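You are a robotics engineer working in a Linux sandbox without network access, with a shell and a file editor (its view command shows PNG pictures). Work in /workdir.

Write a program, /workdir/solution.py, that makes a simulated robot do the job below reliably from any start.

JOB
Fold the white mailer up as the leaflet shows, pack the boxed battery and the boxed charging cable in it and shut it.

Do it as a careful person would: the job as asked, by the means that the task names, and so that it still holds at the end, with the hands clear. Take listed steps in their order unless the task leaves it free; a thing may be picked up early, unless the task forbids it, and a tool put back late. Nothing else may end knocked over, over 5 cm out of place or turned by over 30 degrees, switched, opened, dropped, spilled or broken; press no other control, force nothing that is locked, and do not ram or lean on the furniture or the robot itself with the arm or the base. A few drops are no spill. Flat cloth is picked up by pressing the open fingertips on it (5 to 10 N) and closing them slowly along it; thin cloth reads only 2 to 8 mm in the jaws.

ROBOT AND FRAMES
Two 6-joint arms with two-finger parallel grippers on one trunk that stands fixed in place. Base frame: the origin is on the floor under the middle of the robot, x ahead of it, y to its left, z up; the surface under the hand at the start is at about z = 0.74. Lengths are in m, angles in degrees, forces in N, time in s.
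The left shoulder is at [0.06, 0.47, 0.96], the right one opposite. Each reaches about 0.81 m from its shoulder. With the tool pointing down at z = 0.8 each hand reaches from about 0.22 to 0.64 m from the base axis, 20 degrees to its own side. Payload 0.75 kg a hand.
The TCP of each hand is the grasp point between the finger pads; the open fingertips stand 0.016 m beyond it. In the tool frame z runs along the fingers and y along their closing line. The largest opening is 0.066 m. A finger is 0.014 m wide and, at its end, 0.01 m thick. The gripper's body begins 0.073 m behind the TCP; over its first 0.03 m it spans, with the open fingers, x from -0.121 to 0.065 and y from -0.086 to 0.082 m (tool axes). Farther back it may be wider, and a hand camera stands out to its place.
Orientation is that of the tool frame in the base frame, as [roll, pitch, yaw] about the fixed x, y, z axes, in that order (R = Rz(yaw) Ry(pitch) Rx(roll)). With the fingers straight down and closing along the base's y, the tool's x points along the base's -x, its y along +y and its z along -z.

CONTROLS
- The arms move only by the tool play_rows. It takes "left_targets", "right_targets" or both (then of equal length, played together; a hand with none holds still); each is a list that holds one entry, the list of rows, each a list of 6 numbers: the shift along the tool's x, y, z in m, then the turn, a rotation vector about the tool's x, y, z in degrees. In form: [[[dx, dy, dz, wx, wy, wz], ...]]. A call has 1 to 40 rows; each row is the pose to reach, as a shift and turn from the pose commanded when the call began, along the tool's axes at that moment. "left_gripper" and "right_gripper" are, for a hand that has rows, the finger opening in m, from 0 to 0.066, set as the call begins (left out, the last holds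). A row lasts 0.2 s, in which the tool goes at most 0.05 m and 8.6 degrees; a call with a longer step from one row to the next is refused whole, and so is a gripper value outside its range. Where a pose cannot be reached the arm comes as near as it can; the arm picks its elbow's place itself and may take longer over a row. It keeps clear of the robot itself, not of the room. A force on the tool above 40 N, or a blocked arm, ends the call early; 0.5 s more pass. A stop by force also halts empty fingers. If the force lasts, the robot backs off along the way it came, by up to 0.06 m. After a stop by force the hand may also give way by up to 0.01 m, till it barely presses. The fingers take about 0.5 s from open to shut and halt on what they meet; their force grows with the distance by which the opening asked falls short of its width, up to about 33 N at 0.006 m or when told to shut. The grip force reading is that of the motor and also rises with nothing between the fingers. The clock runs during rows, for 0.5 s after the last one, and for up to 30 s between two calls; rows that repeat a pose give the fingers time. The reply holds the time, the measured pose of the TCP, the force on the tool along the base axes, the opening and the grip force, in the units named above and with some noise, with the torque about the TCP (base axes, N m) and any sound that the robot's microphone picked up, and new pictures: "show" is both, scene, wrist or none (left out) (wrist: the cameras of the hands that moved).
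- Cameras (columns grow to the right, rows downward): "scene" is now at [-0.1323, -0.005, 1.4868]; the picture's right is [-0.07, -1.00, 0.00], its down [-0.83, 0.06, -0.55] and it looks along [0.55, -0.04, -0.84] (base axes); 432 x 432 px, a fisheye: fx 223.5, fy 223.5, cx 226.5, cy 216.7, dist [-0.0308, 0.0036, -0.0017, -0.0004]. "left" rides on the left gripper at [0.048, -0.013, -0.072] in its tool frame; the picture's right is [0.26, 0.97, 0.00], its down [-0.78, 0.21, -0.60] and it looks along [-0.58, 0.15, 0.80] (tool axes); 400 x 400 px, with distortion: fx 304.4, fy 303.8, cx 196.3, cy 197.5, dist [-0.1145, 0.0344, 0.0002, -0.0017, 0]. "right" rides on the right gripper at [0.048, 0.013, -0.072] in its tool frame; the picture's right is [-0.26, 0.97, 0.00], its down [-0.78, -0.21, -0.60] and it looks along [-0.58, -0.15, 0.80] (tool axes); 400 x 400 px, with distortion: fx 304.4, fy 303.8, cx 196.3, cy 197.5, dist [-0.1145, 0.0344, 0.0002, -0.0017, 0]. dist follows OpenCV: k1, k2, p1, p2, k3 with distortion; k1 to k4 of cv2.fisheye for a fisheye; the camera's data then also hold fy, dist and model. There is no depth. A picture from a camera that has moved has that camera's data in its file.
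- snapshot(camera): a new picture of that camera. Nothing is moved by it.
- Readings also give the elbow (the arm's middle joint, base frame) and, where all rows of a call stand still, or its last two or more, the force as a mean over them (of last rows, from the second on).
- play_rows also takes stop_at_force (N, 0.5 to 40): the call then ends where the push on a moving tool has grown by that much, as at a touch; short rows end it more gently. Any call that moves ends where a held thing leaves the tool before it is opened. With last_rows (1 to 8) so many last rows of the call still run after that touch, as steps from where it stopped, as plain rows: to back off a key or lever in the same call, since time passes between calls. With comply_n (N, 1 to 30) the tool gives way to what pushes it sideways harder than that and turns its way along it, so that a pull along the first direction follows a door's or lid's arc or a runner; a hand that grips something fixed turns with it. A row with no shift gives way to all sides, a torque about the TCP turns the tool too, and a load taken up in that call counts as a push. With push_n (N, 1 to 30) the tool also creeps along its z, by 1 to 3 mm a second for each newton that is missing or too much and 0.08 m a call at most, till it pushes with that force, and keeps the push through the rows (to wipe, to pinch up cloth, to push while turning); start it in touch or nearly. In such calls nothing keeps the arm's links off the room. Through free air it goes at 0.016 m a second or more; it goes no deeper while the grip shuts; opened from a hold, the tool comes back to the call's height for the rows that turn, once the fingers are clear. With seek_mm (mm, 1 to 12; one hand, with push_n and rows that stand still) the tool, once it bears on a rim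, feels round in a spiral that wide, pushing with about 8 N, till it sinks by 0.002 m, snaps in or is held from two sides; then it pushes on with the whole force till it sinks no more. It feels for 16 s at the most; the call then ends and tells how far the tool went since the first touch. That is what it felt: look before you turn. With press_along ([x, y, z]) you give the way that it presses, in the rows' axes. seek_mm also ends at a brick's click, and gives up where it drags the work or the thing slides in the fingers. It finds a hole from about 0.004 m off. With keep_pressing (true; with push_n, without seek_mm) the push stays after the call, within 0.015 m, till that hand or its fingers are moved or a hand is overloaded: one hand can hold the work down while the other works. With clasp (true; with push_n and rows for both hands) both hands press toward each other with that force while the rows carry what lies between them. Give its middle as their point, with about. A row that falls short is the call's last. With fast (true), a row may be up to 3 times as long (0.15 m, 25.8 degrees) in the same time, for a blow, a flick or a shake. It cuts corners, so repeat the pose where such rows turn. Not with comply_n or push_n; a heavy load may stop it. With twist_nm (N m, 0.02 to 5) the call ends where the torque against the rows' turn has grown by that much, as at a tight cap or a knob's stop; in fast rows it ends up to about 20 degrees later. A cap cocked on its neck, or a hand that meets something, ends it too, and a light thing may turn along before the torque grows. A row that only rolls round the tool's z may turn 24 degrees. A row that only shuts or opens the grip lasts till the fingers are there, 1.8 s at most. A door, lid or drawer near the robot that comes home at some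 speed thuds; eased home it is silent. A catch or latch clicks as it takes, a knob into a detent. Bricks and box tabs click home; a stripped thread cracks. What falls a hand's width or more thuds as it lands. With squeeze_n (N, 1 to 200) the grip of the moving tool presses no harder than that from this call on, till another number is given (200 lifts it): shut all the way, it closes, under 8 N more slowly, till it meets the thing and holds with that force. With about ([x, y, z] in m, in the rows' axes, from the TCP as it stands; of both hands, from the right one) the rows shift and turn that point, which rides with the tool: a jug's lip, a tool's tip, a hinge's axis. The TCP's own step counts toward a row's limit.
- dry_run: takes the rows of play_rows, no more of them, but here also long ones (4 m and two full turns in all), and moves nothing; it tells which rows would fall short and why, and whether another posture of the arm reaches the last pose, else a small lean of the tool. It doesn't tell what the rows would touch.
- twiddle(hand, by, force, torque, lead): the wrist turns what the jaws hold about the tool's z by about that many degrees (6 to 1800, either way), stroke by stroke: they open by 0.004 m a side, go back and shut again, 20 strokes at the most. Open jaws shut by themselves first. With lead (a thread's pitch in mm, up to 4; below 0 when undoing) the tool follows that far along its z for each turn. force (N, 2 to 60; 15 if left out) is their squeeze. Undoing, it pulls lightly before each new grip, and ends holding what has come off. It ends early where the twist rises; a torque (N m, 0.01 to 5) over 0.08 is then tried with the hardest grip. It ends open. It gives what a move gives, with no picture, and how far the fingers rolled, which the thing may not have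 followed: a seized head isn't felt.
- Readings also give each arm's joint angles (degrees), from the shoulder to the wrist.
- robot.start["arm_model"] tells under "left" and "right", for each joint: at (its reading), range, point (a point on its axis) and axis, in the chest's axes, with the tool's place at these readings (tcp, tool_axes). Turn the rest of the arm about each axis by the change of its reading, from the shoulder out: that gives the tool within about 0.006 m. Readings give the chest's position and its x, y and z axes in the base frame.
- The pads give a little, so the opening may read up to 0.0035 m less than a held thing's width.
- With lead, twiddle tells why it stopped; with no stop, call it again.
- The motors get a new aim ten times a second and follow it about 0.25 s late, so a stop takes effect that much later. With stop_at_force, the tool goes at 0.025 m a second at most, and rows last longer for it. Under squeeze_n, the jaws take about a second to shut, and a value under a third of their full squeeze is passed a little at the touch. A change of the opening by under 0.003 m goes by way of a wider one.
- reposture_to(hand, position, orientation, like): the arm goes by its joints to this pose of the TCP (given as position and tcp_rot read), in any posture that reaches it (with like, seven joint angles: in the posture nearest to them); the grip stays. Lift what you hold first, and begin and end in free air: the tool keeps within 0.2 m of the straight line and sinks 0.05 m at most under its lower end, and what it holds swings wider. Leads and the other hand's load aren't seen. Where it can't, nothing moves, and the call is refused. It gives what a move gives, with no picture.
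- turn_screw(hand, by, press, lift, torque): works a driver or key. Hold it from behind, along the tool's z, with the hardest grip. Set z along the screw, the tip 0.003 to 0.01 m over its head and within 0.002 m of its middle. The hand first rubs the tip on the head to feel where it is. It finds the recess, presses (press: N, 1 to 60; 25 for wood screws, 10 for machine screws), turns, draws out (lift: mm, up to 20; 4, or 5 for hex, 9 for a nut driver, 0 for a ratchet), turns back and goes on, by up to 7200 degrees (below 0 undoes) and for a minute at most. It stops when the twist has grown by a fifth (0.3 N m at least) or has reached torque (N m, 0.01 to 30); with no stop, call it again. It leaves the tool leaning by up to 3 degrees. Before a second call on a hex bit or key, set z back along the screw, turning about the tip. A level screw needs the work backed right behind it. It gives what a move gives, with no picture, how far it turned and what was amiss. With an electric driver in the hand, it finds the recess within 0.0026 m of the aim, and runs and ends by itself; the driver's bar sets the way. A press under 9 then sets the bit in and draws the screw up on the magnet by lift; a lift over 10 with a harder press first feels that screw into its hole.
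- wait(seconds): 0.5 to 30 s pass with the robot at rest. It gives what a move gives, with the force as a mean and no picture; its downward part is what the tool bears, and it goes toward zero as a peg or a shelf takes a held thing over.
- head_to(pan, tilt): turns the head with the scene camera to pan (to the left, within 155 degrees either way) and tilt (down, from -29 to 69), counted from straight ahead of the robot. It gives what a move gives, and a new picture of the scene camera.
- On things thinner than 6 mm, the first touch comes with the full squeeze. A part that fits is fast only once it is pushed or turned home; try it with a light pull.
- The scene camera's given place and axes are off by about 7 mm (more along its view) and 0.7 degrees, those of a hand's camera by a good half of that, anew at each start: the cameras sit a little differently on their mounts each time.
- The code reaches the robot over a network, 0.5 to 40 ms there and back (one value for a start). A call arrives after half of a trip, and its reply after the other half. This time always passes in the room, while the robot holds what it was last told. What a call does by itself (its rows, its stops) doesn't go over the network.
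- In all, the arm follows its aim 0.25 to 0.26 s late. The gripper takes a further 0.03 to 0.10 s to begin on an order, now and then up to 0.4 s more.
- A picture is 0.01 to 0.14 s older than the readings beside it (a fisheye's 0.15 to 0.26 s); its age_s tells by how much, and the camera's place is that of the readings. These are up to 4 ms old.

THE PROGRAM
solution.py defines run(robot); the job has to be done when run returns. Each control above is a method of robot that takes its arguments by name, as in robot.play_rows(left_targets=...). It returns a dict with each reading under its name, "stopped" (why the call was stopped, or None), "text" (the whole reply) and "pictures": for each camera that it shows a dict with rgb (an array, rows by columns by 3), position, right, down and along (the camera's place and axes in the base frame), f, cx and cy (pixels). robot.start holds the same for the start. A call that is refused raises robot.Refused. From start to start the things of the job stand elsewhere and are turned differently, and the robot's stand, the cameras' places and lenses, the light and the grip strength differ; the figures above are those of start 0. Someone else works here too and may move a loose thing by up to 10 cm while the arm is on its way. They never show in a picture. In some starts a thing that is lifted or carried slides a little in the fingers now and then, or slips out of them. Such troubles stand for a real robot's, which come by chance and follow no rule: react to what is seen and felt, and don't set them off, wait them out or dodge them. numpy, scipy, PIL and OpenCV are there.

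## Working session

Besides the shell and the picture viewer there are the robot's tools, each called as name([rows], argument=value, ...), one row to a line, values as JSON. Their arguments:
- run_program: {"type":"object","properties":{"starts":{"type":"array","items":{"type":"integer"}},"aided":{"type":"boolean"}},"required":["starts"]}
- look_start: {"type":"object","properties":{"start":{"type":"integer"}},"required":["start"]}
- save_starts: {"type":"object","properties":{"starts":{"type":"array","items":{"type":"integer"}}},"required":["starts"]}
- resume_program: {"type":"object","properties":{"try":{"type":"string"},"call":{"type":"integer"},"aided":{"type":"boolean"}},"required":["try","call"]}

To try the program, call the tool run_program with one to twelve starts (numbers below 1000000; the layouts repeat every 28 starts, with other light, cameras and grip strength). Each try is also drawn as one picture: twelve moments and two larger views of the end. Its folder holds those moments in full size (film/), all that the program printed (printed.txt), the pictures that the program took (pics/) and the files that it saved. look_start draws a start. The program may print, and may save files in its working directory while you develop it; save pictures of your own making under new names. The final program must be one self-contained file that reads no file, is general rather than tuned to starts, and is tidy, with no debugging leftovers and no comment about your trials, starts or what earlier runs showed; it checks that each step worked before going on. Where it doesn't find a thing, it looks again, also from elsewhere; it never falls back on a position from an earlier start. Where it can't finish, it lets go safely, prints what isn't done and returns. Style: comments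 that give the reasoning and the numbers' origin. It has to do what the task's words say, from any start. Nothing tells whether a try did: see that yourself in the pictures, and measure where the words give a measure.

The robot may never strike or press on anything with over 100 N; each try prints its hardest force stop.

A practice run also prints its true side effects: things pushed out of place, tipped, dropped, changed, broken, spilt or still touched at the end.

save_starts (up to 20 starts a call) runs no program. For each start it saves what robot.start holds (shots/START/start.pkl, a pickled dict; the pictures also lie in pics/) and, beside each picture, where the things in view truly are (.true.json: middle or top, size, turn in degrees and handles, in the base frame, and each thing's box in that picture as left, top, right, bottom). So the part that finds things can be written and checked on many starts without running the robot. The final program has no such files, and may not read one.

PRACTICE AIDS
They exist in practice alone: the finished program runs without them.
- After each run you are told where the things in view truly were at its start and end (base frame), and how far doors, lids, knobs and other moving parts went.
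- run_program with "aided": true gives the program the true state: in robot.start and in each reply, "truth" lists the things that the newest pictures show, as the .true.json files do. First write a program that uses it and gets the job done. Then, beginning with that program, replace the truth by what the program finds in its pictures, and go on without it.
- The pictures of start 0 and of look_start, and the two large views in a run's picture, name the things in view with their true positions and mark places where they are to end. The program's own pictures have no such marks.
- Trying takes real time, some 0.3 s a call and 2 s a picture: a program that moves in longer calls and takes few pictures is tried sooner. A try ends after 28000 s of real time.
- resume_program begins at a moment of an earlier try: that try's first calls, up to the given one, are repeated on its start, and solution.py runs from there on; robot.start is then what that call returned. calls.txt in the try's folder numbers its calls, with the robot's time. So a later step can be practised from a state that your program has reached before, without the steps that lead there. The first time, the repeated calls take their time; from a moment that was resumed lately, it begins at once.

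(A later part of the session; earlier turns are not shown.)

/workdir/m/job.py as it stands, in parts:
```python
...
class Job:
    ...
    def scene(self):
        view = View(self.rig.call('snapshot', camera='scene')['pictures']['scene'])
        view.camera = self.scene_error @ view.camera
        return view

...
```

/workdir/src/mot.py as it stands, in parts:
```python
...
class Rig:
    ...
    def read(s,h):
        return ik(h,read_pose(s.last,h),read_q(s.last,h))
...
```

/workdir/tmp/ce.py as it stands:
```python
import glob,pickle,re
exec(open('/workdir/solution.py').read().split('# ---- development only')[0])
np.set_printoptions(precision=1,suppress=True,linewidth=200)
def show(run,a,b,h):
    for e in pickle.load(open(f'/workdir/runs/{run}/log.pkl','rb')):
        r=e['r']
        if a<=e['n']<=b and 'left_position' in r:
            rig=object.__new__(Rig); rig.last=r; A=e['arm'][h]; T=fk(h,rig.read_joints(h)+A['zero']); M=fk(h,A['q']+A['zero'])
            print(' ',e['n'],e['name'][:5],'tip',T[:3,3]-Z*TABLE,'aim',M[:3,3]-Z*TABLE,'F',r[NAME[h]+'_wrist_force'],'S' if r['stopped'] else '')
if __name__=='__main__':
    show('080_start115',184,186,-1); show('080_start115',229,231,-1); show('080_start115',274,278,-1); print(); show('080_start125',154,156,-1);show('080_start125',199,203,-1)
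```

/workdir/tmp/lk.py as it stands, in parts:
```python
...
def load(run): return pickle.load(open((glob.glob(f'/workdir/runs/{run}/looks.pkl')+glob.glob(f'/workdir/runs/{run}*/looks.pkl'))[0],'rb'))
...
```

```bash
cd /workdir; grep -n "" runs/080_start119/out.txt | tail -40 | cut -c1-260; echo; grep -n "" runs/080_start125/out.txt | tail -30 | cut -c1-260
```

```text
85:I 326 battery score 0.53 share 0.94 n 166 z 0.3 err [3.5 0.2 1. ]
86:call 328 ["right hand out of reach, approached as far as the arm can: row 8 (row 8: the arm would meet the robot's body; "]
87:RESYNC 1 24.03184460046257 0.31524095172023586
88:TROUBLE 328 Failed('it found no way there; nothing moved') ['<lambda>:1922', 'pack:1884', 'pick:1777', 'push_out:1699', 'travel:1006', 'swing:470', 'reposture:385', 'call:361']
89:T 329 trouble off [ 1.8  1.7 -0.4] Rbe=90 Rt=89 Ri=91
90:L 338 share 0.78 n 97 doubt 0.6 moved [ 1.9  1.6 -0.4] err [-1.6  0.8  0.6] 
91:I 338 battery score 0.02 None err [-21.2 396.8  27. ]
92:I 338 battery score 0.08 None err [-33.2 462.8 -63. ]
93:I 338 battery score 0.07 None err [-17.2 478.8  39. ]
94:I 338 battery score 0.08 None err [-17.2 194.8  39. ]
95:L 342 share 0.87 n 112 doubt 0.6 moved [ 1.7 -0.7 -0.6] err [-1.4 -2.2  0.5] 
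96:I 342 battery score 0.02 None err [-25.  317.9  63. ]
97:I 342 battery score 0.08 None err [-31.  225.9 -39. ]
98:I 342 battery score 0.07 None err [-13.  211.9  39. ]
99:I 342 battery score 0.08 None err [-17.  493.9  39. ]
100:sight battery 0.45 [ 250. -350.   54.]
101:I 346 battery score 0.54 share 0.99 n 174 z 0.4 err [ 3.6 -0.3  1. ]
102:I 348 battery score 0.53 share 0.95 n 165 z 0.0 err [ 3.6 -0.   1. ]
103:call 350 ["right hand out of reach, approached as far as the arm can: row 7 (row 7: the arm would meet the robot's body; "]
104:RESYNC 1 25.95986305959933 0.3118329184988892
105:TROUBLE 350 Failed('it found no way there; nothing moved') ['<lambda>:1922', 'pack:1884', 'pick:1777', 'push_out:1699', 'travel:1006', 'swing:470', 'reposture:385', 'call:361']
106:T 351 trouble off [ 1.3  2.1 -0.4] 
107:L 360 share 0.79 n 101 doubt 0.6 moved [ 1.3  2.  -0.4] err [-1.7  0.8  0.6] 
108:I 360 battery score 0.03 None err [ 12.6 478.8  39. ]
109:I 360 battery score 0.08 None err [-33.4 462.8 -63. ]
110:I 360 battery score 0.07 None err [-13.4 478.8  39. ]
111:I 360 battery score 0.08 None err [-17.4 194.8  39. ]
112:L 364 share 0.90 n 112 doubt 0.6 moved [ 1.8 -0.6 -0.6] err [-1.8 -1.9  0.5] 
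113:I 364 battery score 0.02 None err [-23.4 324.2  51. ]
114:I 364 battery score 0.07 None err [-29.4 226.2 -51. ]
115:I 364 battery score 0.07 None err [-13.4 212.2  39. ]
116:I 364 battery score 0.08 None err [-15.4 194.2  39. ]
117:sight battery 0.45 [ 250. -350.   54.]
118:I 368 battery score 0.54 share 0.98 n 173 z 0.3 err [ 3.5 -0.2  0.9]
119:I 370 battery score 0.54 share 0.94 n 164 z 0.4 err [ 3.6 -0.1  0.9]
120:call 372 ["right hand out of reach, approached as far as the arm can: row 7 (row 7: the arm would meet the robot's body; "]
121:RESYNC 1 26.19218438829111 0.2451789786862356
122:TROUBLE 372 Failed('it found no way there; nothing moved') ['<lambda>:1922', 'pack:1884', 'pick:1777', 'push_out:1699', 'travel:1006', 'swing:470', 'reposture:385', 'call:361']
123:T 373 trouble off [ 1.7  1.9 -0.4] 
124:FAIL Failed('gave up') []

115:L 415 share 0.91 n 112 doubt 0.5 moved [-0.3  1.1 -0.2] err [0.3 0.7 0.6] 
116:I 415 cable score 0.01 None err [ 256.3 -383.3  -39. ]
117:I 415 cable score 0.01 None err [ 256.3 -383.3  -39. ]
118:I 415 cable score 0.01 None err [ 218.3 -391.3   21. ]
119:I 415 cable score 0.02 None err [ 222.3 -367.3   45. ]
120:sight cable 0.3 [235. 289. 126.]
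121:I 419 cable score 0.52 share 1.00 n 165 z 0.1 err [-1.3 -1.5  0.3]
122:I 421 cable score 0.51 share 1.00 n 161 z -0.2 err [-1.5 -1.4  0.4]
123:call 423 ["left hand out of reach, approached as far as the arm can: row 7 (row 7: the arm would meet the robot's body; s"]
124:RESYNC -1 36.19471478396433 0.3920983593623603
125:TROUBLE 423 Failed('it found no way there; nothing moved') ['<lambda>:1922', 'pack:1884', 'pick:1777', 'push_out:1699', 'travel:1006', 'swing:470', 'reposture:385', 'call:361']
126:T 424 trouble off [-0.4 -0.7 -0.5] 
127:L 433 share 0.88 n 108 doubt 0.7 moved [-0.3 -0.6 -0.6] err [ 0.8 -1.   0.3] 
128:I 433 cable score 0.01 None err [ 232.8 -152.9  -15. ]
129:I 433 cable score 0.01 None err [ 232.8 -152.9  -15. ]
130:I 433 cable score 0.03 None err [ 226.8 -134.9  -39. ]
131:I 433 cable score 0.04 None err [ 230.8 -134.9   -9. ]
132:L 437 share 0.90 n 115 doubt 0.5 moved [-0.8  0.8 -0.3] err [0.5 1.1 0.4] 
133:I 437 cable score 0.01 None err [ 240.5 -415.    51. ]
134:I 437 cable score 0.01 None err [ 240.5 -415.    51. ]
135:I 437 cable score 0.01 None err [ 222.5 -389.    21. ]
136:I 437 cable score 0.01 None err [ 240.5 -393.    -9. ]
137:sight cable 0.32 [235. 289. 126.]
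138:I 441 cable score 0.52 share 1.00 n 168 z -0.3 err [-1.7 -1.5  0.3]
139:I 443 cable score 0.51 share 1.00 n 157 z -0.1 err [-1.4 -1.2  0.4]
140:call 445 ["left hand out of reach, approached as far as the arm can: row 7 (row 7: the arm would meet the robot's body; s"]
141:RESYNC -1 37.326365030869276 0.10188681763051953
142:TROUBLE 445 Failed('it found no way there; nothing moved') ['<lambda>:1922', 'pack:1884', 'pick:1777', 'push_out:1699', 'travel:1006', 'swing:470', 'reposture:385', 'call:361']
143:T 446 trouble off [-0.5 -1.  -0.4] 
144:FAIL Failed('gave up') []
```

```bash
cd /workdir; sed -n 70,86p runs/080_start119/out.txt | cut -c1-260; echo; sed -n 92,114p runs/080_start125/out.txt | cut -c1-260; cat > tmp/p1.py <<'E'
exec(open('/workdir/tmp/ce.py').read().split("if __name__")[0])
L=pickle.load(open('/workdir/runs/080_start119/log.pkl','rb'))
for e in L:
    if e['n'] in (328,): print(e['r']['text'][:900])
show('080_start119',296,329,1)
E
python3 tmp/p1.py
```

```text
L 305 share 0.86 n 107 doubt 0.6 moved [ 0.7 -1.5 -1.1] err [-1.6  1.2  0.6] Ro=90/90 Rt=89/90 Ri=nan/90
L 312 share 0.77 n 99 doubt 0.6 moved [ 1.6 -1.  -0.6] err [-1.5  0.9  0.6] 
== 6 pack the battery call 312 t 652.2 real 1460
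L 315 share 0.79 n 99 doubt 0.6 moved [ 1.5 -0.9 -0.6] err [-1.9  0.8  0.5] 
I 315 battery score 0.03 None err [  8.4 474.8  27. ]
I 315 battery score 0.07 None err [-33.6 462.8 -57. ]
I 315 battery score 0.07 None err [-17.6 478.8  39. ]
I 315 battery score 0.08 None err [-17.6 194.8  39. ]
L 320 share 0.87 n 111 doubt 0.6 moved [ 2.  -0.7 -0.6] err [-1.9 -1.7  0.5] 
I 320 battery score 0.02 None err [-19.5 304.4  51. ]
I 320 battery score 0.08 None err [-33.5 226.4 -45. ]
I 320 battery score 0.07 None err [-13.5 210.4  39. ]
I 320 battery score 0.08 None err [-17.5 192.4  39. ]
sight battery 0.45 [ 250. -350.   54.]
I 324 battery score 0.54 share 0.98 n 173 z 0.8 err [ 3.5 -0.1  0.8]
I 326 battery score 0.53 share 0.94 n 166 z 0.3 err [3.5 0.2 1. ]
call 328 ["right hand out of reach, approached as far as the arm can: row 8 (row 8: the arm would meet the robot's body; "]

I 371 battery score 0.17 share 0.27 n 28 z -0.1 err [13.6 23.2 89.8]
I 371 battery score 0.41 share 0.22 n 36 z -0.2 err [-1.1  9.6  0.1]
T 380 packed off [5.2 7.2 0.1] [0. 1. 0.]  ('battery', ([48.7, -3.4, 10. ]), 0) ('cable', ([-342.8,  -73.7,    9. ]), 13)
sight battery 0.2 [337. -50.  96.]
I 385 battery score 0.46 share 0.71 n 104 z 1.5 err [0.6 0.4 0.6]
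I 385 battery score 0.49 share 0.71 n 104 z 1.5 err [0.6 0.5 0.6]
I 385 battery score 0.21 share 0.25 n 36 z -0.1 err [  7.6  20.9 -89.5]
I 385 battery score 0.42 share 0.16 n 22 z -0.7 err [-19.6 -24.4  88.7]
T 387 packed off [5.2 7.2 0.1] [-0.  0. -1.]  ('battery', ([48.7, -3.4, 10. ]), 0) ('cable', ([-342.8,  -73.7,    9. ]), 13)
== 7 pack the cable call 387 t 813.2 real 1720
L 392 share 0.83 n 104 doubt 0.7 moved [5.2 7.2 0.1] err [ 0.7 -1.3  0.3] 
I 392 cable score 0.01 None err [ 218.8 -218.3   -3. ]
sight cable 0.53 [247. 349. 108.]
I 396 cable score 0.51 share 0.98 n 175 z -0.0 err [-1.4 -0.7  0.4]
I 398 cable score 0.50 share 0.96 n 149 z -0.2 err [-1.3 -0.7  0.3]
call 400 ['stopped in row 9 (left hand): the force on the tool passed its limit at 40 N (the readings are from after the ']
TROUBLE 402 Failed('stopped in row 9 (left hand): the force on the tool passed its limit at 40 N (the readings are from after the stop); the commanded pose is now the measu ['<lambda>:1922', 'pack:1884', 'pick:1780', 'take:2094', 'take:1746', 'move:450', 'play
T 403 trouble off [-0.5  1.2 -0.2] 
L 411 share 0.87 n 107 doubt 0.6 moved [-0.7  1.3 -0.3] err [ 0.2 -1.2  0.2] 
I 411 cable score 0.01 None err [ 244.2 -153.2  -15. ]
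I 411 cable score 0.01 None err [ 244.2 -153.2  -15. ]
I 411 cable score 0.03 None err [ 230.2 -141.2  -27. ]
I 411 cable score 0.03 None err [ 230.2 -137.2   -9. ]
time_s: 678.3
left_position: [0.3007, 0.3983, 1.003]
left_tcp_rot: [179.5, 0.8, 179.8]
left_wrist_force: [7.9, -2.5, -0.2]
left_torque: [-0.07, -0.11, -0.02]
left_gripper_width: 0.0654
left_grasp_force: 0.1
left_joint angles: [17.1, -19.7, 0.0, 121.2, -0.7, 77.9, 17.0]
left_elbow: [0.0149, 0.485, 1.2617]
right_position: [0.1954, -0.3666, 0.8242]
right_tcp_rot: [-176.7, -27.9, -175.9]
right_wrist_force: [3.5, 1.2, 6.1]
right_torque: [-0.15, 0.33, 0.09]
right_gripper_width: 0.0357
right_grasp_force: 0.0
right_joint angles: [28.1, 6.6, 0.0, 140.1, 9.1, 60.7, 16.7]
right_elbow: [0.1434, -0.4273, 1.2488]
right hand out of reach, approached as far as the arm can: row 8 (row 8: the arm would meet the robot's body; short by 0.02 m and 0.0 degrees)
right joints allow a turn about the tool's z of: [10.0, 0.0]
chest position: [-0.0001, -0.0001, 0.9601]
chest axes: [[1.0, 0.0, 0.0], [0.0, 1.0, 0.0],
  298 play_ tip [346.6 -92.1  20.7] aim [346.9 -91.1  18. ] F [5.8, 9.5, -0.5] 
  299 play_ tip [344.1 -92.9   9.2] aim [346.9 -91.1  14. ] F [-2.1, -1.9, 8.5] 
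  300 play_ tip [343.5 -95.4   4.2] aim [346.9 -91.1  14. ] F [-2.2, -3.5, 3.8] 
  301 play_ tip [346.3 -92.  111.5] aim [346.9 -91.1 110. ] F [-0.2, -1.0, -8.6] 
  302 play_ tip [ 310.4 -134.   185.3] aim [ 310.1 -132.4  185. ] F [5.7, 8.5, -3.8] 
  303 play_ tip [ 309.6 -133.9  186. ] aim [ 310.1 -132.4  185. ] F [6.8, 10.8, -1.0] 
  306 play_ tip [ 309.5 -134.1  186.1] aim [ 310.1 -132.4  185. ] F [6.7, 10.8, -1.6] 
  307 play_ tip [ 309.5 -134.3  186.2] aim [ 310.1 -132.4  185. ] F [6.6, 9.7, -1.5] 
  308 play_ tip [ 309.5 -134.4  186.3] aim [ 310.1 -132.4  185. ] F [6.0, 9.3, -1.6] 
  309 play_ tip [ 309.5 -134.7  186.5] aim [ 310.1 -132.4  185. ] F [6.0, 7.4, -1.4] 
  310 play_ tip [ 306.8 -132.   186.3] aim [ 308.2 -132.4  185. ] F [8.6, 12.5, 1.2] 
  313 play_ tip [ 306.  -133.   185.3] aim [ 308.3 -132.5  185. ] F [9.5, 13.8, 1.1] 
  316 play_ tip [ 297.5 -399.7  245.2] aim [ 300. -400.  245.] F [12.3, 4.4, 1.6] 
  317 play_ tip [ 297.  -400.   245.1] aim [ 300. -400.  245.] F [9.5, 4.4, -0.7] 
  318 play_ tip [ 296.7 -400.1  245. ] aim [ 300. -400.  245.] F [8.2, 2.5, -0.1] 
  321 play_ tip [ 296.3 -400.3  244.7] aim [ 300. -400.  245.] F [5.3, 2.4, -0.8] 
  323 play_ tip [ 249.4 -349.5   94.9] aim [ 250.  -350.    94.5] F [2.6, 0.3, 6.7] 
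  325 play_ tip [ 253.7 -350.5   66.5] aim [ 254.2 -350.5   66.5] F [0.5, 0.8, 7.0] 
  327 play_ tip [ 253.6 -350.6   65.8] aim [ 254.2 -350.5   66.5] F [-0.1, 0.1, 7.2] 
  328 play_ tip [ 195.3 -350.1   68.7] aim [ 183.2 -350.3   48. ] F [3.5, 1.2, 6.1] 
```

```bash
cd /workdir; ls runs/080_start119 runs/080_start119/film; grep -h "robot's body" -r runs/*/out.txt | wc -l; grep -l "robot's body" -r runs/*/out.txt
```

```text
runs/080_start119:
calls.txt
ck_1.pkl
ck_1.txt
ck_2.pkl
ck_2.txt
ck_3.pkl
ck_3.txt
ck_4.pkl
ck_4.txt
ck_5.pkl
ck_5.txt
ck_6.pkl
ck_6.txt
film
film.png
log.pkl
looks.pkl
out.txt
pics
printed.txt
solution.py

runs/080_start119/film:
00_0s.png
01_81s.png
02_134s.png
03_265s.png
04_345s.png
05_455s.png
06_546s.png
07_610s.png
08_652s.png
09_689s.png
10_722s.png
11_751s.png
40
runs/014_start2/out.txt
runs/015_start2/out.txt
runs/016_start2/out.txt
runs/017_start2/out.txt
runs/026_start5/out.txt
runs/027_start5/out.txt
runs/028_start5/out.txt
runs/071_start1/out.txt
runs/071_start10/out.txt
runs/071_start5/out.txt
runs/074_start0/out.txt
runs/074_start16/out.txt
runs/075_start0/out.txt
runs/076_start41/out.txt
runs/077_start33/out.txt
runs/077_start44/out.txt
runs/079_start94/out.txt
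runs/080_start119/out.txt
runs/080_start125/out.txt
```

```bash
cd /workdir; sed -n 1,40p runs/080_start119/out.txt | cut -c1-230; grep -n "stopped" runs/080_start119/out.txt | cut -c1-200; cat runs/080_start119/printed.txt | cut -c1-300; python3 - <<'E'
import json,glob
for s in (7,13):
    for x in json.load(open(glob.glob(f'/workdir/shots/{s}/pics/*scene.true.json')[0])):
        if 'mailer ' not in x['name']: print(s,x['name'],x.get('centre'),x.get('size'),x.get('yaw'))
E
```

```text
PLAN 5 ['tip:cable:14', 'move:8:-30,60,10']
== 0 find the mailer call 0 t 0.0 real 0
sight 0.81 (([ 351.1,  -75.5, -108.6]), (0.89))
calibrated 12 0.39 [ 355.8  -86.3 -107.5]
calibrated 12 0.39 [ 355.8  -86.3 -107.5]
sight 0.81 (([ 350.4,  -76. , -108.7]), (0.88))
bias [6.8 6.6 0.5]
T 21 set up, home [351.   0. -90.] scene error [  4.7 -10.8   1.1] off [ 0.   0.  -0.5] 
== 1 lay it straight call 21 t 70.1 real 128
sight battery 0.55 [ 304. -341.   48.]
spot battery 304 -386 76.0
sight battery 0.55 [ 304. -341.   48.]
I 28 battery score 0.53 share 0.94 n 168 z 0.3 err [ 3.7 -0.4  0.2]
I 30 battery score 0.49 share 0.95 n 156 z -0.2 err [ 4.2 -0.1  0.2]
call 32 ['stopped in row 9 (right hand): the force on the tool passed its limit at 51 N (the readings are from after the']
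TROUBLE 34 Failed('stopped in row 9 (right hand): the force on the tool passed its limit at 51 N (the readings are from after the stop); the commanded pose is now the meas ['bring_home:1317', 'square_up:1120', 'clear_way:1822', 'p
T 35 trouble off [ 0.3  0.2 -0.5] 
sight battery 0.45 [ 250. -347.   54.]
sight cable 0.51 [502. 253.  84.]
sight battery 0.45 [ 250. -350.   54.]
sight cable 0.51 [502. 253.  84.]
sight 0.72 (([ 355.9,  -86.6, -107.5]), (0.83))
sight 0.82 (([356.7,  -5.7, -92.4]), (0.9))
T 57 dragged off [ 1.   1.  -0.7] 
sight battery 0.45 [ 250. -350.   54.]
sight cable 0.51 [502. 253.  84.]
sight battery 0.46 [ 250. -350.   54.]
sight cable 0.51 [502. 253.  84.]
== 2 raise the front wall call 61 t 132.5 real 249
L 65 share 0.98 n 172 doubt 0.4 moved [ 1.4  1.2 -0.7] err [-1.9 -0.3  0.6] front=0/0
L 72 share 0.98 n 144 doubt 0.5 moved [ 1.8  0.3 -0.6] err [-1.3 -0.6  0.7] front=0/0
T 79 pass1 front sink 2.9 off [ 1.9  0.5 -1. ] [ 1. -8. -2.] front=35
T 85 front peak off [ 2.   0.5 -1. ] [ 1. -2.  1.] front=148 Lfe=-25 Rfe=-25
L 92 share 0.99 n 136 doubt 0.6 moved [ 1.8  0.3 -0.9] err [-1.3 -0.8  0.7] front=87/86
L 95 share 0.99 n 140 doubt 0.5 moved [ 1.3  0.8 -0.7] err [-1.6 -0.1  0.6] Lbe=0/1
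T 102 pass1 ('back ear', -1) sink 1.3 off [ 1.6  0.1 -0.6] [-7.  1. -1.] front=87 Lbe=35 Rfe=-10
L 112 share 0.97 n 142 doubt 0.5 moved [ 1.6 -0.  -0.6] err [-1.5 -0.8  0.7] Lbe=63/62
== 3 raise the back wall call 114 t 241.0 real 461
L 117 share 0.96 n 141 doubt 0.6 moved [ 1.5  0.8 -0.7] err [-1.7 -0.4  0.7] back=-0/0
T 127 pinch w0.8 off [ 1.7  0.4 -0.6] [-0. -3. -1.] Lbe=62
15:call 32 ['stopped in row 9 (right hand): the force on the tool passed its limit at 51 N (the readings are from after the']
16:TROUBLE 34 Failed('stopped in row 9 (right hand): the force on the tool passed its limit at 51 N (the readings are from after the stop); the commanded pose is now the meas ['bring_home:1317', 'squa
53:call 209 ['stopped in row 3 (left hand): the held thing left the tool; the commanded pose is now the measured one']
Trying to lay it straight: stopped in row 9 (right hand): the force on the tool passed its limit at 51 N (the readings are from after the stop); the commanded pose is now the measured one.
Trying to pack the battery: it found no way there; nothing moved.
Trying to pack the battery: it found no way there; nothing moved.
Trying to pack the battery: it found no way there; nothing moved.Traceback (most recent call last):
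  File "<stdin>", line 4, in <module>
TypeError: string indices must be integers, not 'str'
```

View /workdir/runs/080_start119/film.png

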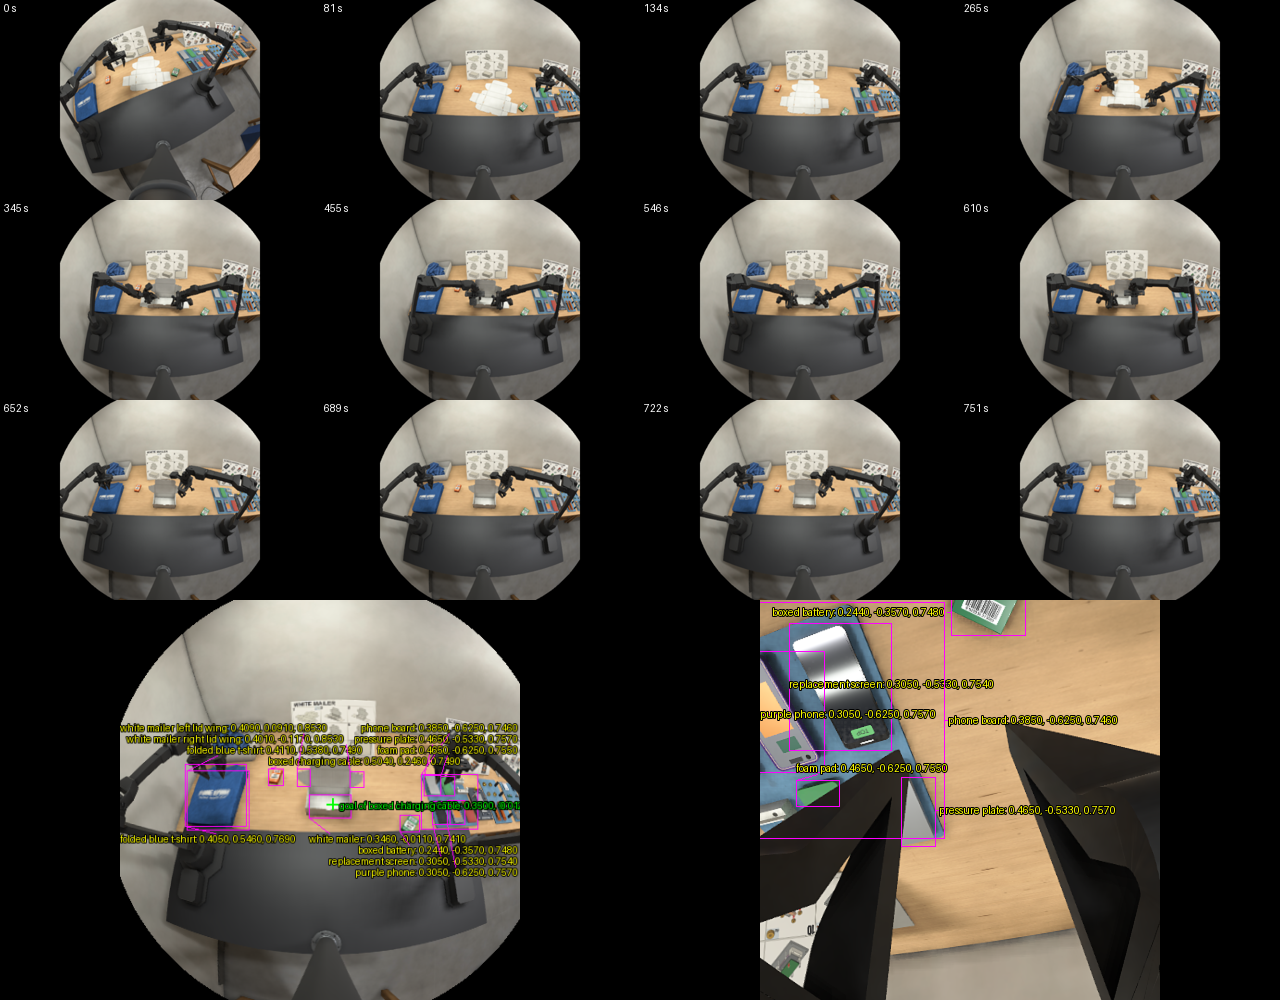

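```bash
cd /workdir; cat > tmp/p1.py <<'E'
exec(open('/workdir/tmp/ce.py').read().split("if __name__")[0])
for run,n,h in (('080_start119',32,1),('080_start125',400,-1)):
    L=pickle.load(open(f'/workdir/runs/{run}/log.pkl','rb'))
    for e in L:
        if e['n']==n: print(e['r']['stopped']); print(e['r']['text'][:700])
    show(run,n-5,n+3,h)
E
python3 tmp/p1.py; sed -n 25,42p runs/080_start119/calls.txt | cut -c1-200; grep -h "set up, home" runs/07[6-9]*/out.txt runs/080*/out.txt | sed 's/.*home \[\([0-9. ]*\).*/\1/' | awk '{print $1}' | sort | uniq -c
```

```text
stopped in row 9 (right hand): the force on the tool passed its limit at 51 N (the readings are from after the stop); the commanded pose is now the measured one
time_s: 90.4
left_position: [0.3024, 0.3974, 1.0067]
left_tcp_rot: [179.9, 1.8, 179.9]
left_wrist_force: [2.9, -0.4, 3.0]
left_torque: [0.04, 0.22, 0.0]
left_gripper_width: 0.0658
left_grasp_force: 0.2
left_joint angles: [17.2, -20.1, 0.0, 120.9, -0.6, 77.6, 17.2]
left_elbow: [0.0162, 0.4834, 1.2622]
right_position: [0.2989, -0.3549, 0.7725]
right_tcp_rot: [-177.4, -11.1, 140.0]
right_wrist_force: [-1.2, 0.6, 5.2]
right_torque: [-0.31, -0.18, -0.02]
right_gripper_width: 0.0662
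right_grasp_force: 0.1
right_joint angles: [19.5, 16.8, 0.0, 133.9, 13.4, 38.0, 48.0]
right_elbow: [0.1972, -0.4203, 1.2296]
right joints allow a turn about the tool's z of: [120.0, -220.0]
chest position: [-0.0002, 0.
  27 play_ tip [ 302.8 -341.5   93.2] aim [ 304.  -341.    94.5] F [1.9, -1.3, 7.6] 
  29 play_ tip [ 307.9 -343.9   65.5] aim [ 308.4 -343.9   66.5] F [1.9, 1.7, 7.7] 
  31 play_ tip [ 306.6 -344.5   63.4] aim [ 309.  -343.6   64.3] F [-4.6, -1.7, 5.3] 
  32 play_ tip [ 308.9 -344.    16.9] aim [ 309.  -343.6    4.3] F [-1.2, 0.6, 5.2] S
  33 repos tip [ 309.  -344.    17.1] aim [ 309.  -343.6    4.3] F [-1.2, 0.4, 3.8] 
  34 repos tip [ 302.7 -346.8   17.4] aim [ 309.  -343.6    4.3] F [3.4, 0.5, -10.8] 
stopped in row 9 (left hand): the force on the tool passed its limit at 40 N (the readings are from after the stop); the commanded pose is now the measured one
time_s: 841.2
left_position: [0.2638, 0.3389, 0.7726]
left_tcp_rot: [-177.8, -10.3, -165.0]
left_wrist_force: [-1.2, 0.7, 3.5]
left_torque: [-0.47, -0.46, 0.01]
left_gripper_width: 0.0653
left_grasp_force: 0.0
left_joint angles: [25.8, 13.7, 0.0, 139.8, 15.3, 33.9, 27.7]
left_elbow: [0.1752, 0.4151, 1.2376]
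right_position: [0.2972, -0.4099, 1.0004]
right_tcp_rot: [-176.8, 0.5, -178.1]
right_wrist_force: [-1.6, -0.2, -1.9]
right_torque: [0.17, -0.25, 0.03]
right_gripper_width: 0.0662
right_grasp_force: 0.1
right_joint angles: [16.9, -20.2, 0.0, 122.2, -3.3, 78.4, 15.6]
right_elbow: [0.0127, -0.482, 1.2637]
left joints allow a turn about the tool's z of: [200.0, -140.0]
chest position: [-0.000
  395 play_ tip [248.  350.5  94.2] aim [247.  349.   94.5] F [3.1, -0.2, 7.5] 
  397 play_ tip [253.5 343.3  65.7] aim [253.8 342.8  66.5] F [2.8, -1.1, 7.7] 
  399 play_ tip [253.9 343.1  63.8] aim [253.8 342.7  64.3] F [2.2, -2.0, 7.4] 
  400 play_ tip [261.5 338.5  16. ] aim [253.8 342.7   4.3] F [-1.2, 0.7, 3.5] S
  401 repos tip [250.2 345.4  19.1] aim [253.8 342.7   4.3] F [7.6, -3.7, -10.5] 
  402 repos tip [249.8 345.7  19.3] aim [253.8 342.7  26.8] F [6.5, -2.6, -11.2] 
25 81.2 s snapshot
26 81.2 s snapshot
27 84.6 s play_rows
28 84.6 s snapshot
29 86.2 s play_rows
30 86.2 s snapshot
31 88.1 s play_rows
32 90.4 s play_rows
33 91.2 s reposture_to
34 91.9 s reposture_to
35 91.9 s snapshot
36 92.7 s reposture_to
37 93.4 s reposture_to
38 95.3 s play_rows
39 96.4 s play_rows
40 99.0 s play_rows
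41 99.0 s snapshot
42 100.0 s snapshot
     10 345.
      2 347.
      2 349.
     17 350.
      4 351.
      2 353.
      4 355.
      4 357.
      3 359.
      4 361.
      2 362.
```

```bash
cd /workdir; python3 - <<'E'
import json,glob
for s in range(20):
    d=json.load(open(glob.glob(f'/workdir/shots/{s}/pics/*scene.true.json')[0]))
    th=d if isinstance(d,list) else [v for v in d.values() if isinstance(v,list)][0]
    print(s,[(x['name'][6:9],[round(c*1000) for c in x['centre'][:2]],round(x['yaw'])) for x in th if x['name'] in('white mailer','boxed battery','boxed charging cable')])
E
grep -n "def table_edge" -A14 m/eye.py; grep -n "class Item" -A125 m/eye.py
```

```text
0 [('mai', [354, -3], -66), ('bat', [414, -304], -157), ('cha', [390, 247], -104)]
1 [('mai', [297, -115], -110), ('bat', [449, -424], -97), ('cha', [310, 158], 93)]
2 [('mai', [365, 10], -100), ('bat', [450, -310], -30), ('cha', [344, 289], 66)]
3 [('mai', [351, -7], -56), ('bat', [363, -340], 131), ('cha', [379, 253], 56)]
4 [('mai', [288, 27], -111), ('bat', [321, -375], -117), ('cha', [510, 336], -18)]
5 [('mai', [304, -8], -81), ('bat', [323, -343], 127), ('cha', [296, 302], 161)]
6 [('mai', [333, -18], -74), ('bat', [557, -361], 66), ('cha', [316, 289], 64)]
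7 [('mai', [349, -92], -108), ('bat', [298, -350], 45), ('cha', [504, 246], 80)]
8 [('mai', [337, -63], -89), ('bat', [456, -395], -55), ('cha', [355, 252], -154)]
9 [('mai', [350, 7], -124), ('bat', [399, -312], 23), ('cha', [253, 338], -25)]
10 [('mai', [405, -83], -123), ('bat', [500, -357], 164), ('cha', [536, 292], 81)]
11 [('mai', [356, 86], -102), ('bat', [336, -231], -92), ('cha', [383, 418], -177)]
12 [('mai', [297, 68], -91), ('bat', [538, -212], 123), ('cha', [521, 329], 27)]
13 [('mai', [335, 20], -86), ('bat', [378, -295], -40), ('cha', [254, 341], 105)]
14 [('mai', [330, -20], -94), ('bat', [405, -374], -169), ('cha', [379, 264], -90)]
15 [('mai', [346, -71], -78), ('bat', [334, -367], 120), ('cha', [355, 241], 125)]
16 [('mai', [311, -53], -81), ('bat', [417, -309], -11), ('cha', [273, 239], 72)]
17 [('mai', [358, -87], -90), ('bat', [325, -464], 175), ('cha', [469, 268], -71)]
18 [('mai', [340, -35], -99), ('bat', [527, -253], -64), ('cha', [428, 258], 62)]
19 [('mai', [347, -59], -66), ('bat', [391, -461], 129), ('cha', [289, 207], -110)]
220:def table_edge(view):
221-    """The x at which the table's wood begins."""
222-    xs, ys = np.arange(170, 560, 2), np.arange(-340, 340, 4)
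223-    wood = (card_map(view, xs, ys) < -0.5).mean(1)
224-    return xs[np.argmax(wood > 0.3)]
225-
226-
227-def fit_mailer(view, place, folds, guesses, reaches):
228-    """The mailer's place and fold angles in a picture: (place, folds, fit), or None. The expected folds compete with that
229-    one of the guesses which covers most card and least wood, so a fold that has failed is noticed."""
230-    def faces(at, angles):
231-        return mailer_faces(view, mailer_pose(at), angles)
232-
233-    def refine(start):
234-        def state(x):
260:class Item:
261-    """One of the two small boxes. hand: the one that takes it; place: where it lies, if known; level: the height that it
262-    lies on; standing: whether it is on its edge; taken: the hand's pose when it last went to take it; grasp: the hand's pose
263-    in the box's frame."""
264-
265-    def __init__(self, name, size, hand):
266-        self.name, self.size, self.hand = name, np.array(size, float), hand
267-        self.place, self.level, self.standing = None, 0, False
268-        self.taken, self.grasp, self.packed = None, None, False
269-        w, l, t = self.size * [0.5, 0.5, 1]
270-        self.corners = np.array([(x, y, z) for z in (0, t) for x, y in ((-w, -l), (w, -l), (w, l), (-w, l))])
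271-        self.rims = [rim_of(self.corners[list(face)], 3) for face in
272-                     ((0, 1, 2, 3), (4, 5, 6, 7), (0, 1, 5, 4), (1, 2, 6, 5), (2, 3, 7, 6), (3, 0, 4, 7))]
273-
274-    def faces(self, T=None):
275-        return [apply(mailer_pose(self.place) if T is None else T, rim) for rim in self.rims]
276-
277-    def ink(self, image):
278-        """Positive on the box's own colour: green for the battery, and for the cable an orange that is redder than the
279-        wood."""
280-        red, green, blue = np.moveaxis(image, -1, 0)
281-        if self.name == 'battery':
282-            return green - np.maximum(1.08 * red, 1.05 * blue)
283-        return np.minimum(red - 1.95 * green + 0.8 * blue, red - 1.15 * np.maximum(green, blue))
284-
285-    def colour(self, view):
286-        """Like card_colour, for this box."""
287-        score, light = self.ink(balanced(view.smooth)), view.smooth.max(2)
288-        lit = light > 0.25 * np.percentile(view.smooth[..., 0], 80)
289-        return np.dstack([score, lit & (score > 0.04 * light), lit & (score < 0)]).astype(np.float32)
290-
291-    def find(self, view, xs, ys, ruled_out=(), level=0, labelled=0.6):
292-        """Score and rough place of the best match: the box's colour in its outline, a label in its middle and neither its
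293-        colour nor blue around it. That rules out the green and orange parts on the blue phone board. labelled: how much the
294-        label counts; the head's camera blurs it."""
295-        cell = xs[1] - xs[0]
296-        image = balanced(view.from_above(xs, ys, TABLE + level + self.size[2] * 0.75))
297-        for x, y, _ in ruled_out:
298-            image[np.hypot(xs[:, None] - x, ys - y) < 45] = 0
299-        red, green, blue = np.moveaxis(image + 8, -1, 0)
300-        score = np.clip((self.ink(image + 8) / (image + 8).max(2) + 0.1) / 0.2, 0, 1)
301-        bluish = np.clip((blue / red - 1.1) / 0.2, 0, 1) * (blue > green)
302-        size = int(66 / cell)
303-
304-        def kernel(yaw):
305-            label, box, margin, around = (stencil([self.corners[:4] * scale], yaw, cell, size)
306-                                          for scale in ([0.6, 0.25, 0], [1, 1, 0], [1.15, 1.1, 0], [1.55, 1.35, 0]))
307-            ink, beside = (box - label) / (box - label).sum(), (around - margin) / (around - margin).sum()
308-            return ink - labelled * label / label.sum() - beside, -beside
309-        return best_match([score, bluish], cell, (xs[0], ys[0]), kernel, range(0, 180, 6))
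310-
311-    def match(self, view, near, level, labelled):
312-        """Fits its outline in a hand camera's picture: the share that fits, its place and the height of its underside."""
313-        def model(x):
314-            return self.faces(shifted(mailer_pose(place + x[:3]), Z * (level + x[3])))
315-        around = np.arange(-160, 160, 2.)
316-        score, place = self.find(view, near[0] + around, near[1] + around, (), level, labelled)
317-        fit = fit_outline(view, self.colour(view), model, [6, 6, 6, 3], (16, 8, 4, 4))
318-        audit_item(self, view, score, place, fit)
319-        if fit and score > 0.15 and fit.share > 0.45 and max(fit.doubt[:3]) < 2 and abs(fit.x[3]) < 9:
320-            return fit.share, place + fit.x[:3], level + fit.x[3]
321-        return 0, None, 0
322-
323-    def measure(self, view, near):
324-        """Updates its place from a hand camera's picture. Returns the height of its underside, or None if it isn't seen."""
325-        best = max((self.match(view, near, level, 1) for level in {self.level, 0}), key=lambda found: found[0])
326-        self.standing = False
327-        # Once handled it may have fallen: label down, onto the mailer's wall or on its edge. That has to fit clearly better.
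328-        if self.taken is not None and best[0] < 0.8:
329-            bar = max(best[0] + 0.15, 0.7)
330-            for box, level in ((self, 0), (self, WALL), (Item(self.name, self.size[::-1], self.hand), 0)):
331-                other = box.match(view, near, level, 0)
332-                if other[0] > bar:
333-                    best, bar, self.standing = other, other[0], box is not self
334-        if best[1] is None:
335-            return None
336-        self.place = best[1]
337-        return best[2]
338-
339-    def slip(self, view, T):
340-        """How far it has shifted and turned in the fingers from the pose T, or None if it is not seen there. The jaws leave
341-        it free mainly along its length and about their closing line."""
342-        fit = fit_outline(view, self.colour(view), lambda x: self.faces(T @ twist(x)), [1.5, 8, 4, 8, 2, 4], (40, 20, 10, 5))
343-        audit_held(self, view, T, fit)
344-        return fit.x if fit and fit.share > 0.4 else None
345-
346-
347-def survey_postures(job, h, count=6):
348-    """Postures in which the hand's camera sees the flat blank, with room to everything and as different in each joint as
349-    can be, since only then the joints' errors can be told apart."""
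350-    rng, options = np.random.default_rng(3), []
351-    for _ in range(20000):
352-        at = apply(mailer_pose(job.place), [rng.uniform(-30, 100) * h, rng.uniform(-20, 120), 0])
353-        eye = at + rng.uniform([-150, -170, 200], [150, 170, 330])
354-        T = looking(h, eye, at, rng.uniform(0, 360))
355-        q = ik(h, T)
356-        if (joint_room(q) > 6 and T[2, 3] > 850 and T[2, 2] < -0.55 and 250 < T[0, 3] < 500 and abs(q[3]) < 60 and eye[0] > 220
357-                and job.clearance(h, q, WIDEST) > 50):
358-            options.append(q)
359-        if len(options) == 60:
360-            break
361-    options, chosen = np.array(options), options[:1]
362-    while len(chosen) < count:
363-        apart = np.min([np.linalg.norm((options - q) * [3, 2, 2, 2, 2, 1], axis=1) for q in chosen], 0)
364-        chosen.append(options[apart.argmax()])
365-    return sorted(chosen, key=lambda q: q[5])
366-
367-
368-def blank_edges(view, place, reaches):
369-    """Points of the flat blank's outline, where the picture shows them and the outline's normals there."""
370-    T = mailer_pose(place)
371-    faces = mailer_faces(view, T, {})
372-
373-    def model(x):
374-        return [apply(view.camera @ twist(x) @ inv(view.camera), face) for face in faces]
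375-    fit = fit_outline(view, card_colour(view, faces), model, [10, 10, 10, 3, 3, 3], reaches)
376-    if fit and fit.share > 0.65 and len(fit.index) > 40:
377-        return apply(inv(T), np.concatenate(faces))[fit.index], fit.edge, fit.normal
378-    return None
379-
380-
381-def calibrate(job):
382-    """Finds the errors of the joint readings and of the cameras' seats together with the blank's place, by fitting the
383-    blank's known outline in six pictures from each hand. Returns that place, or None if the pictures disagree."""
384-    rig, place, shots = job.rig, job.place, []
385-    for h in HANDS:
```

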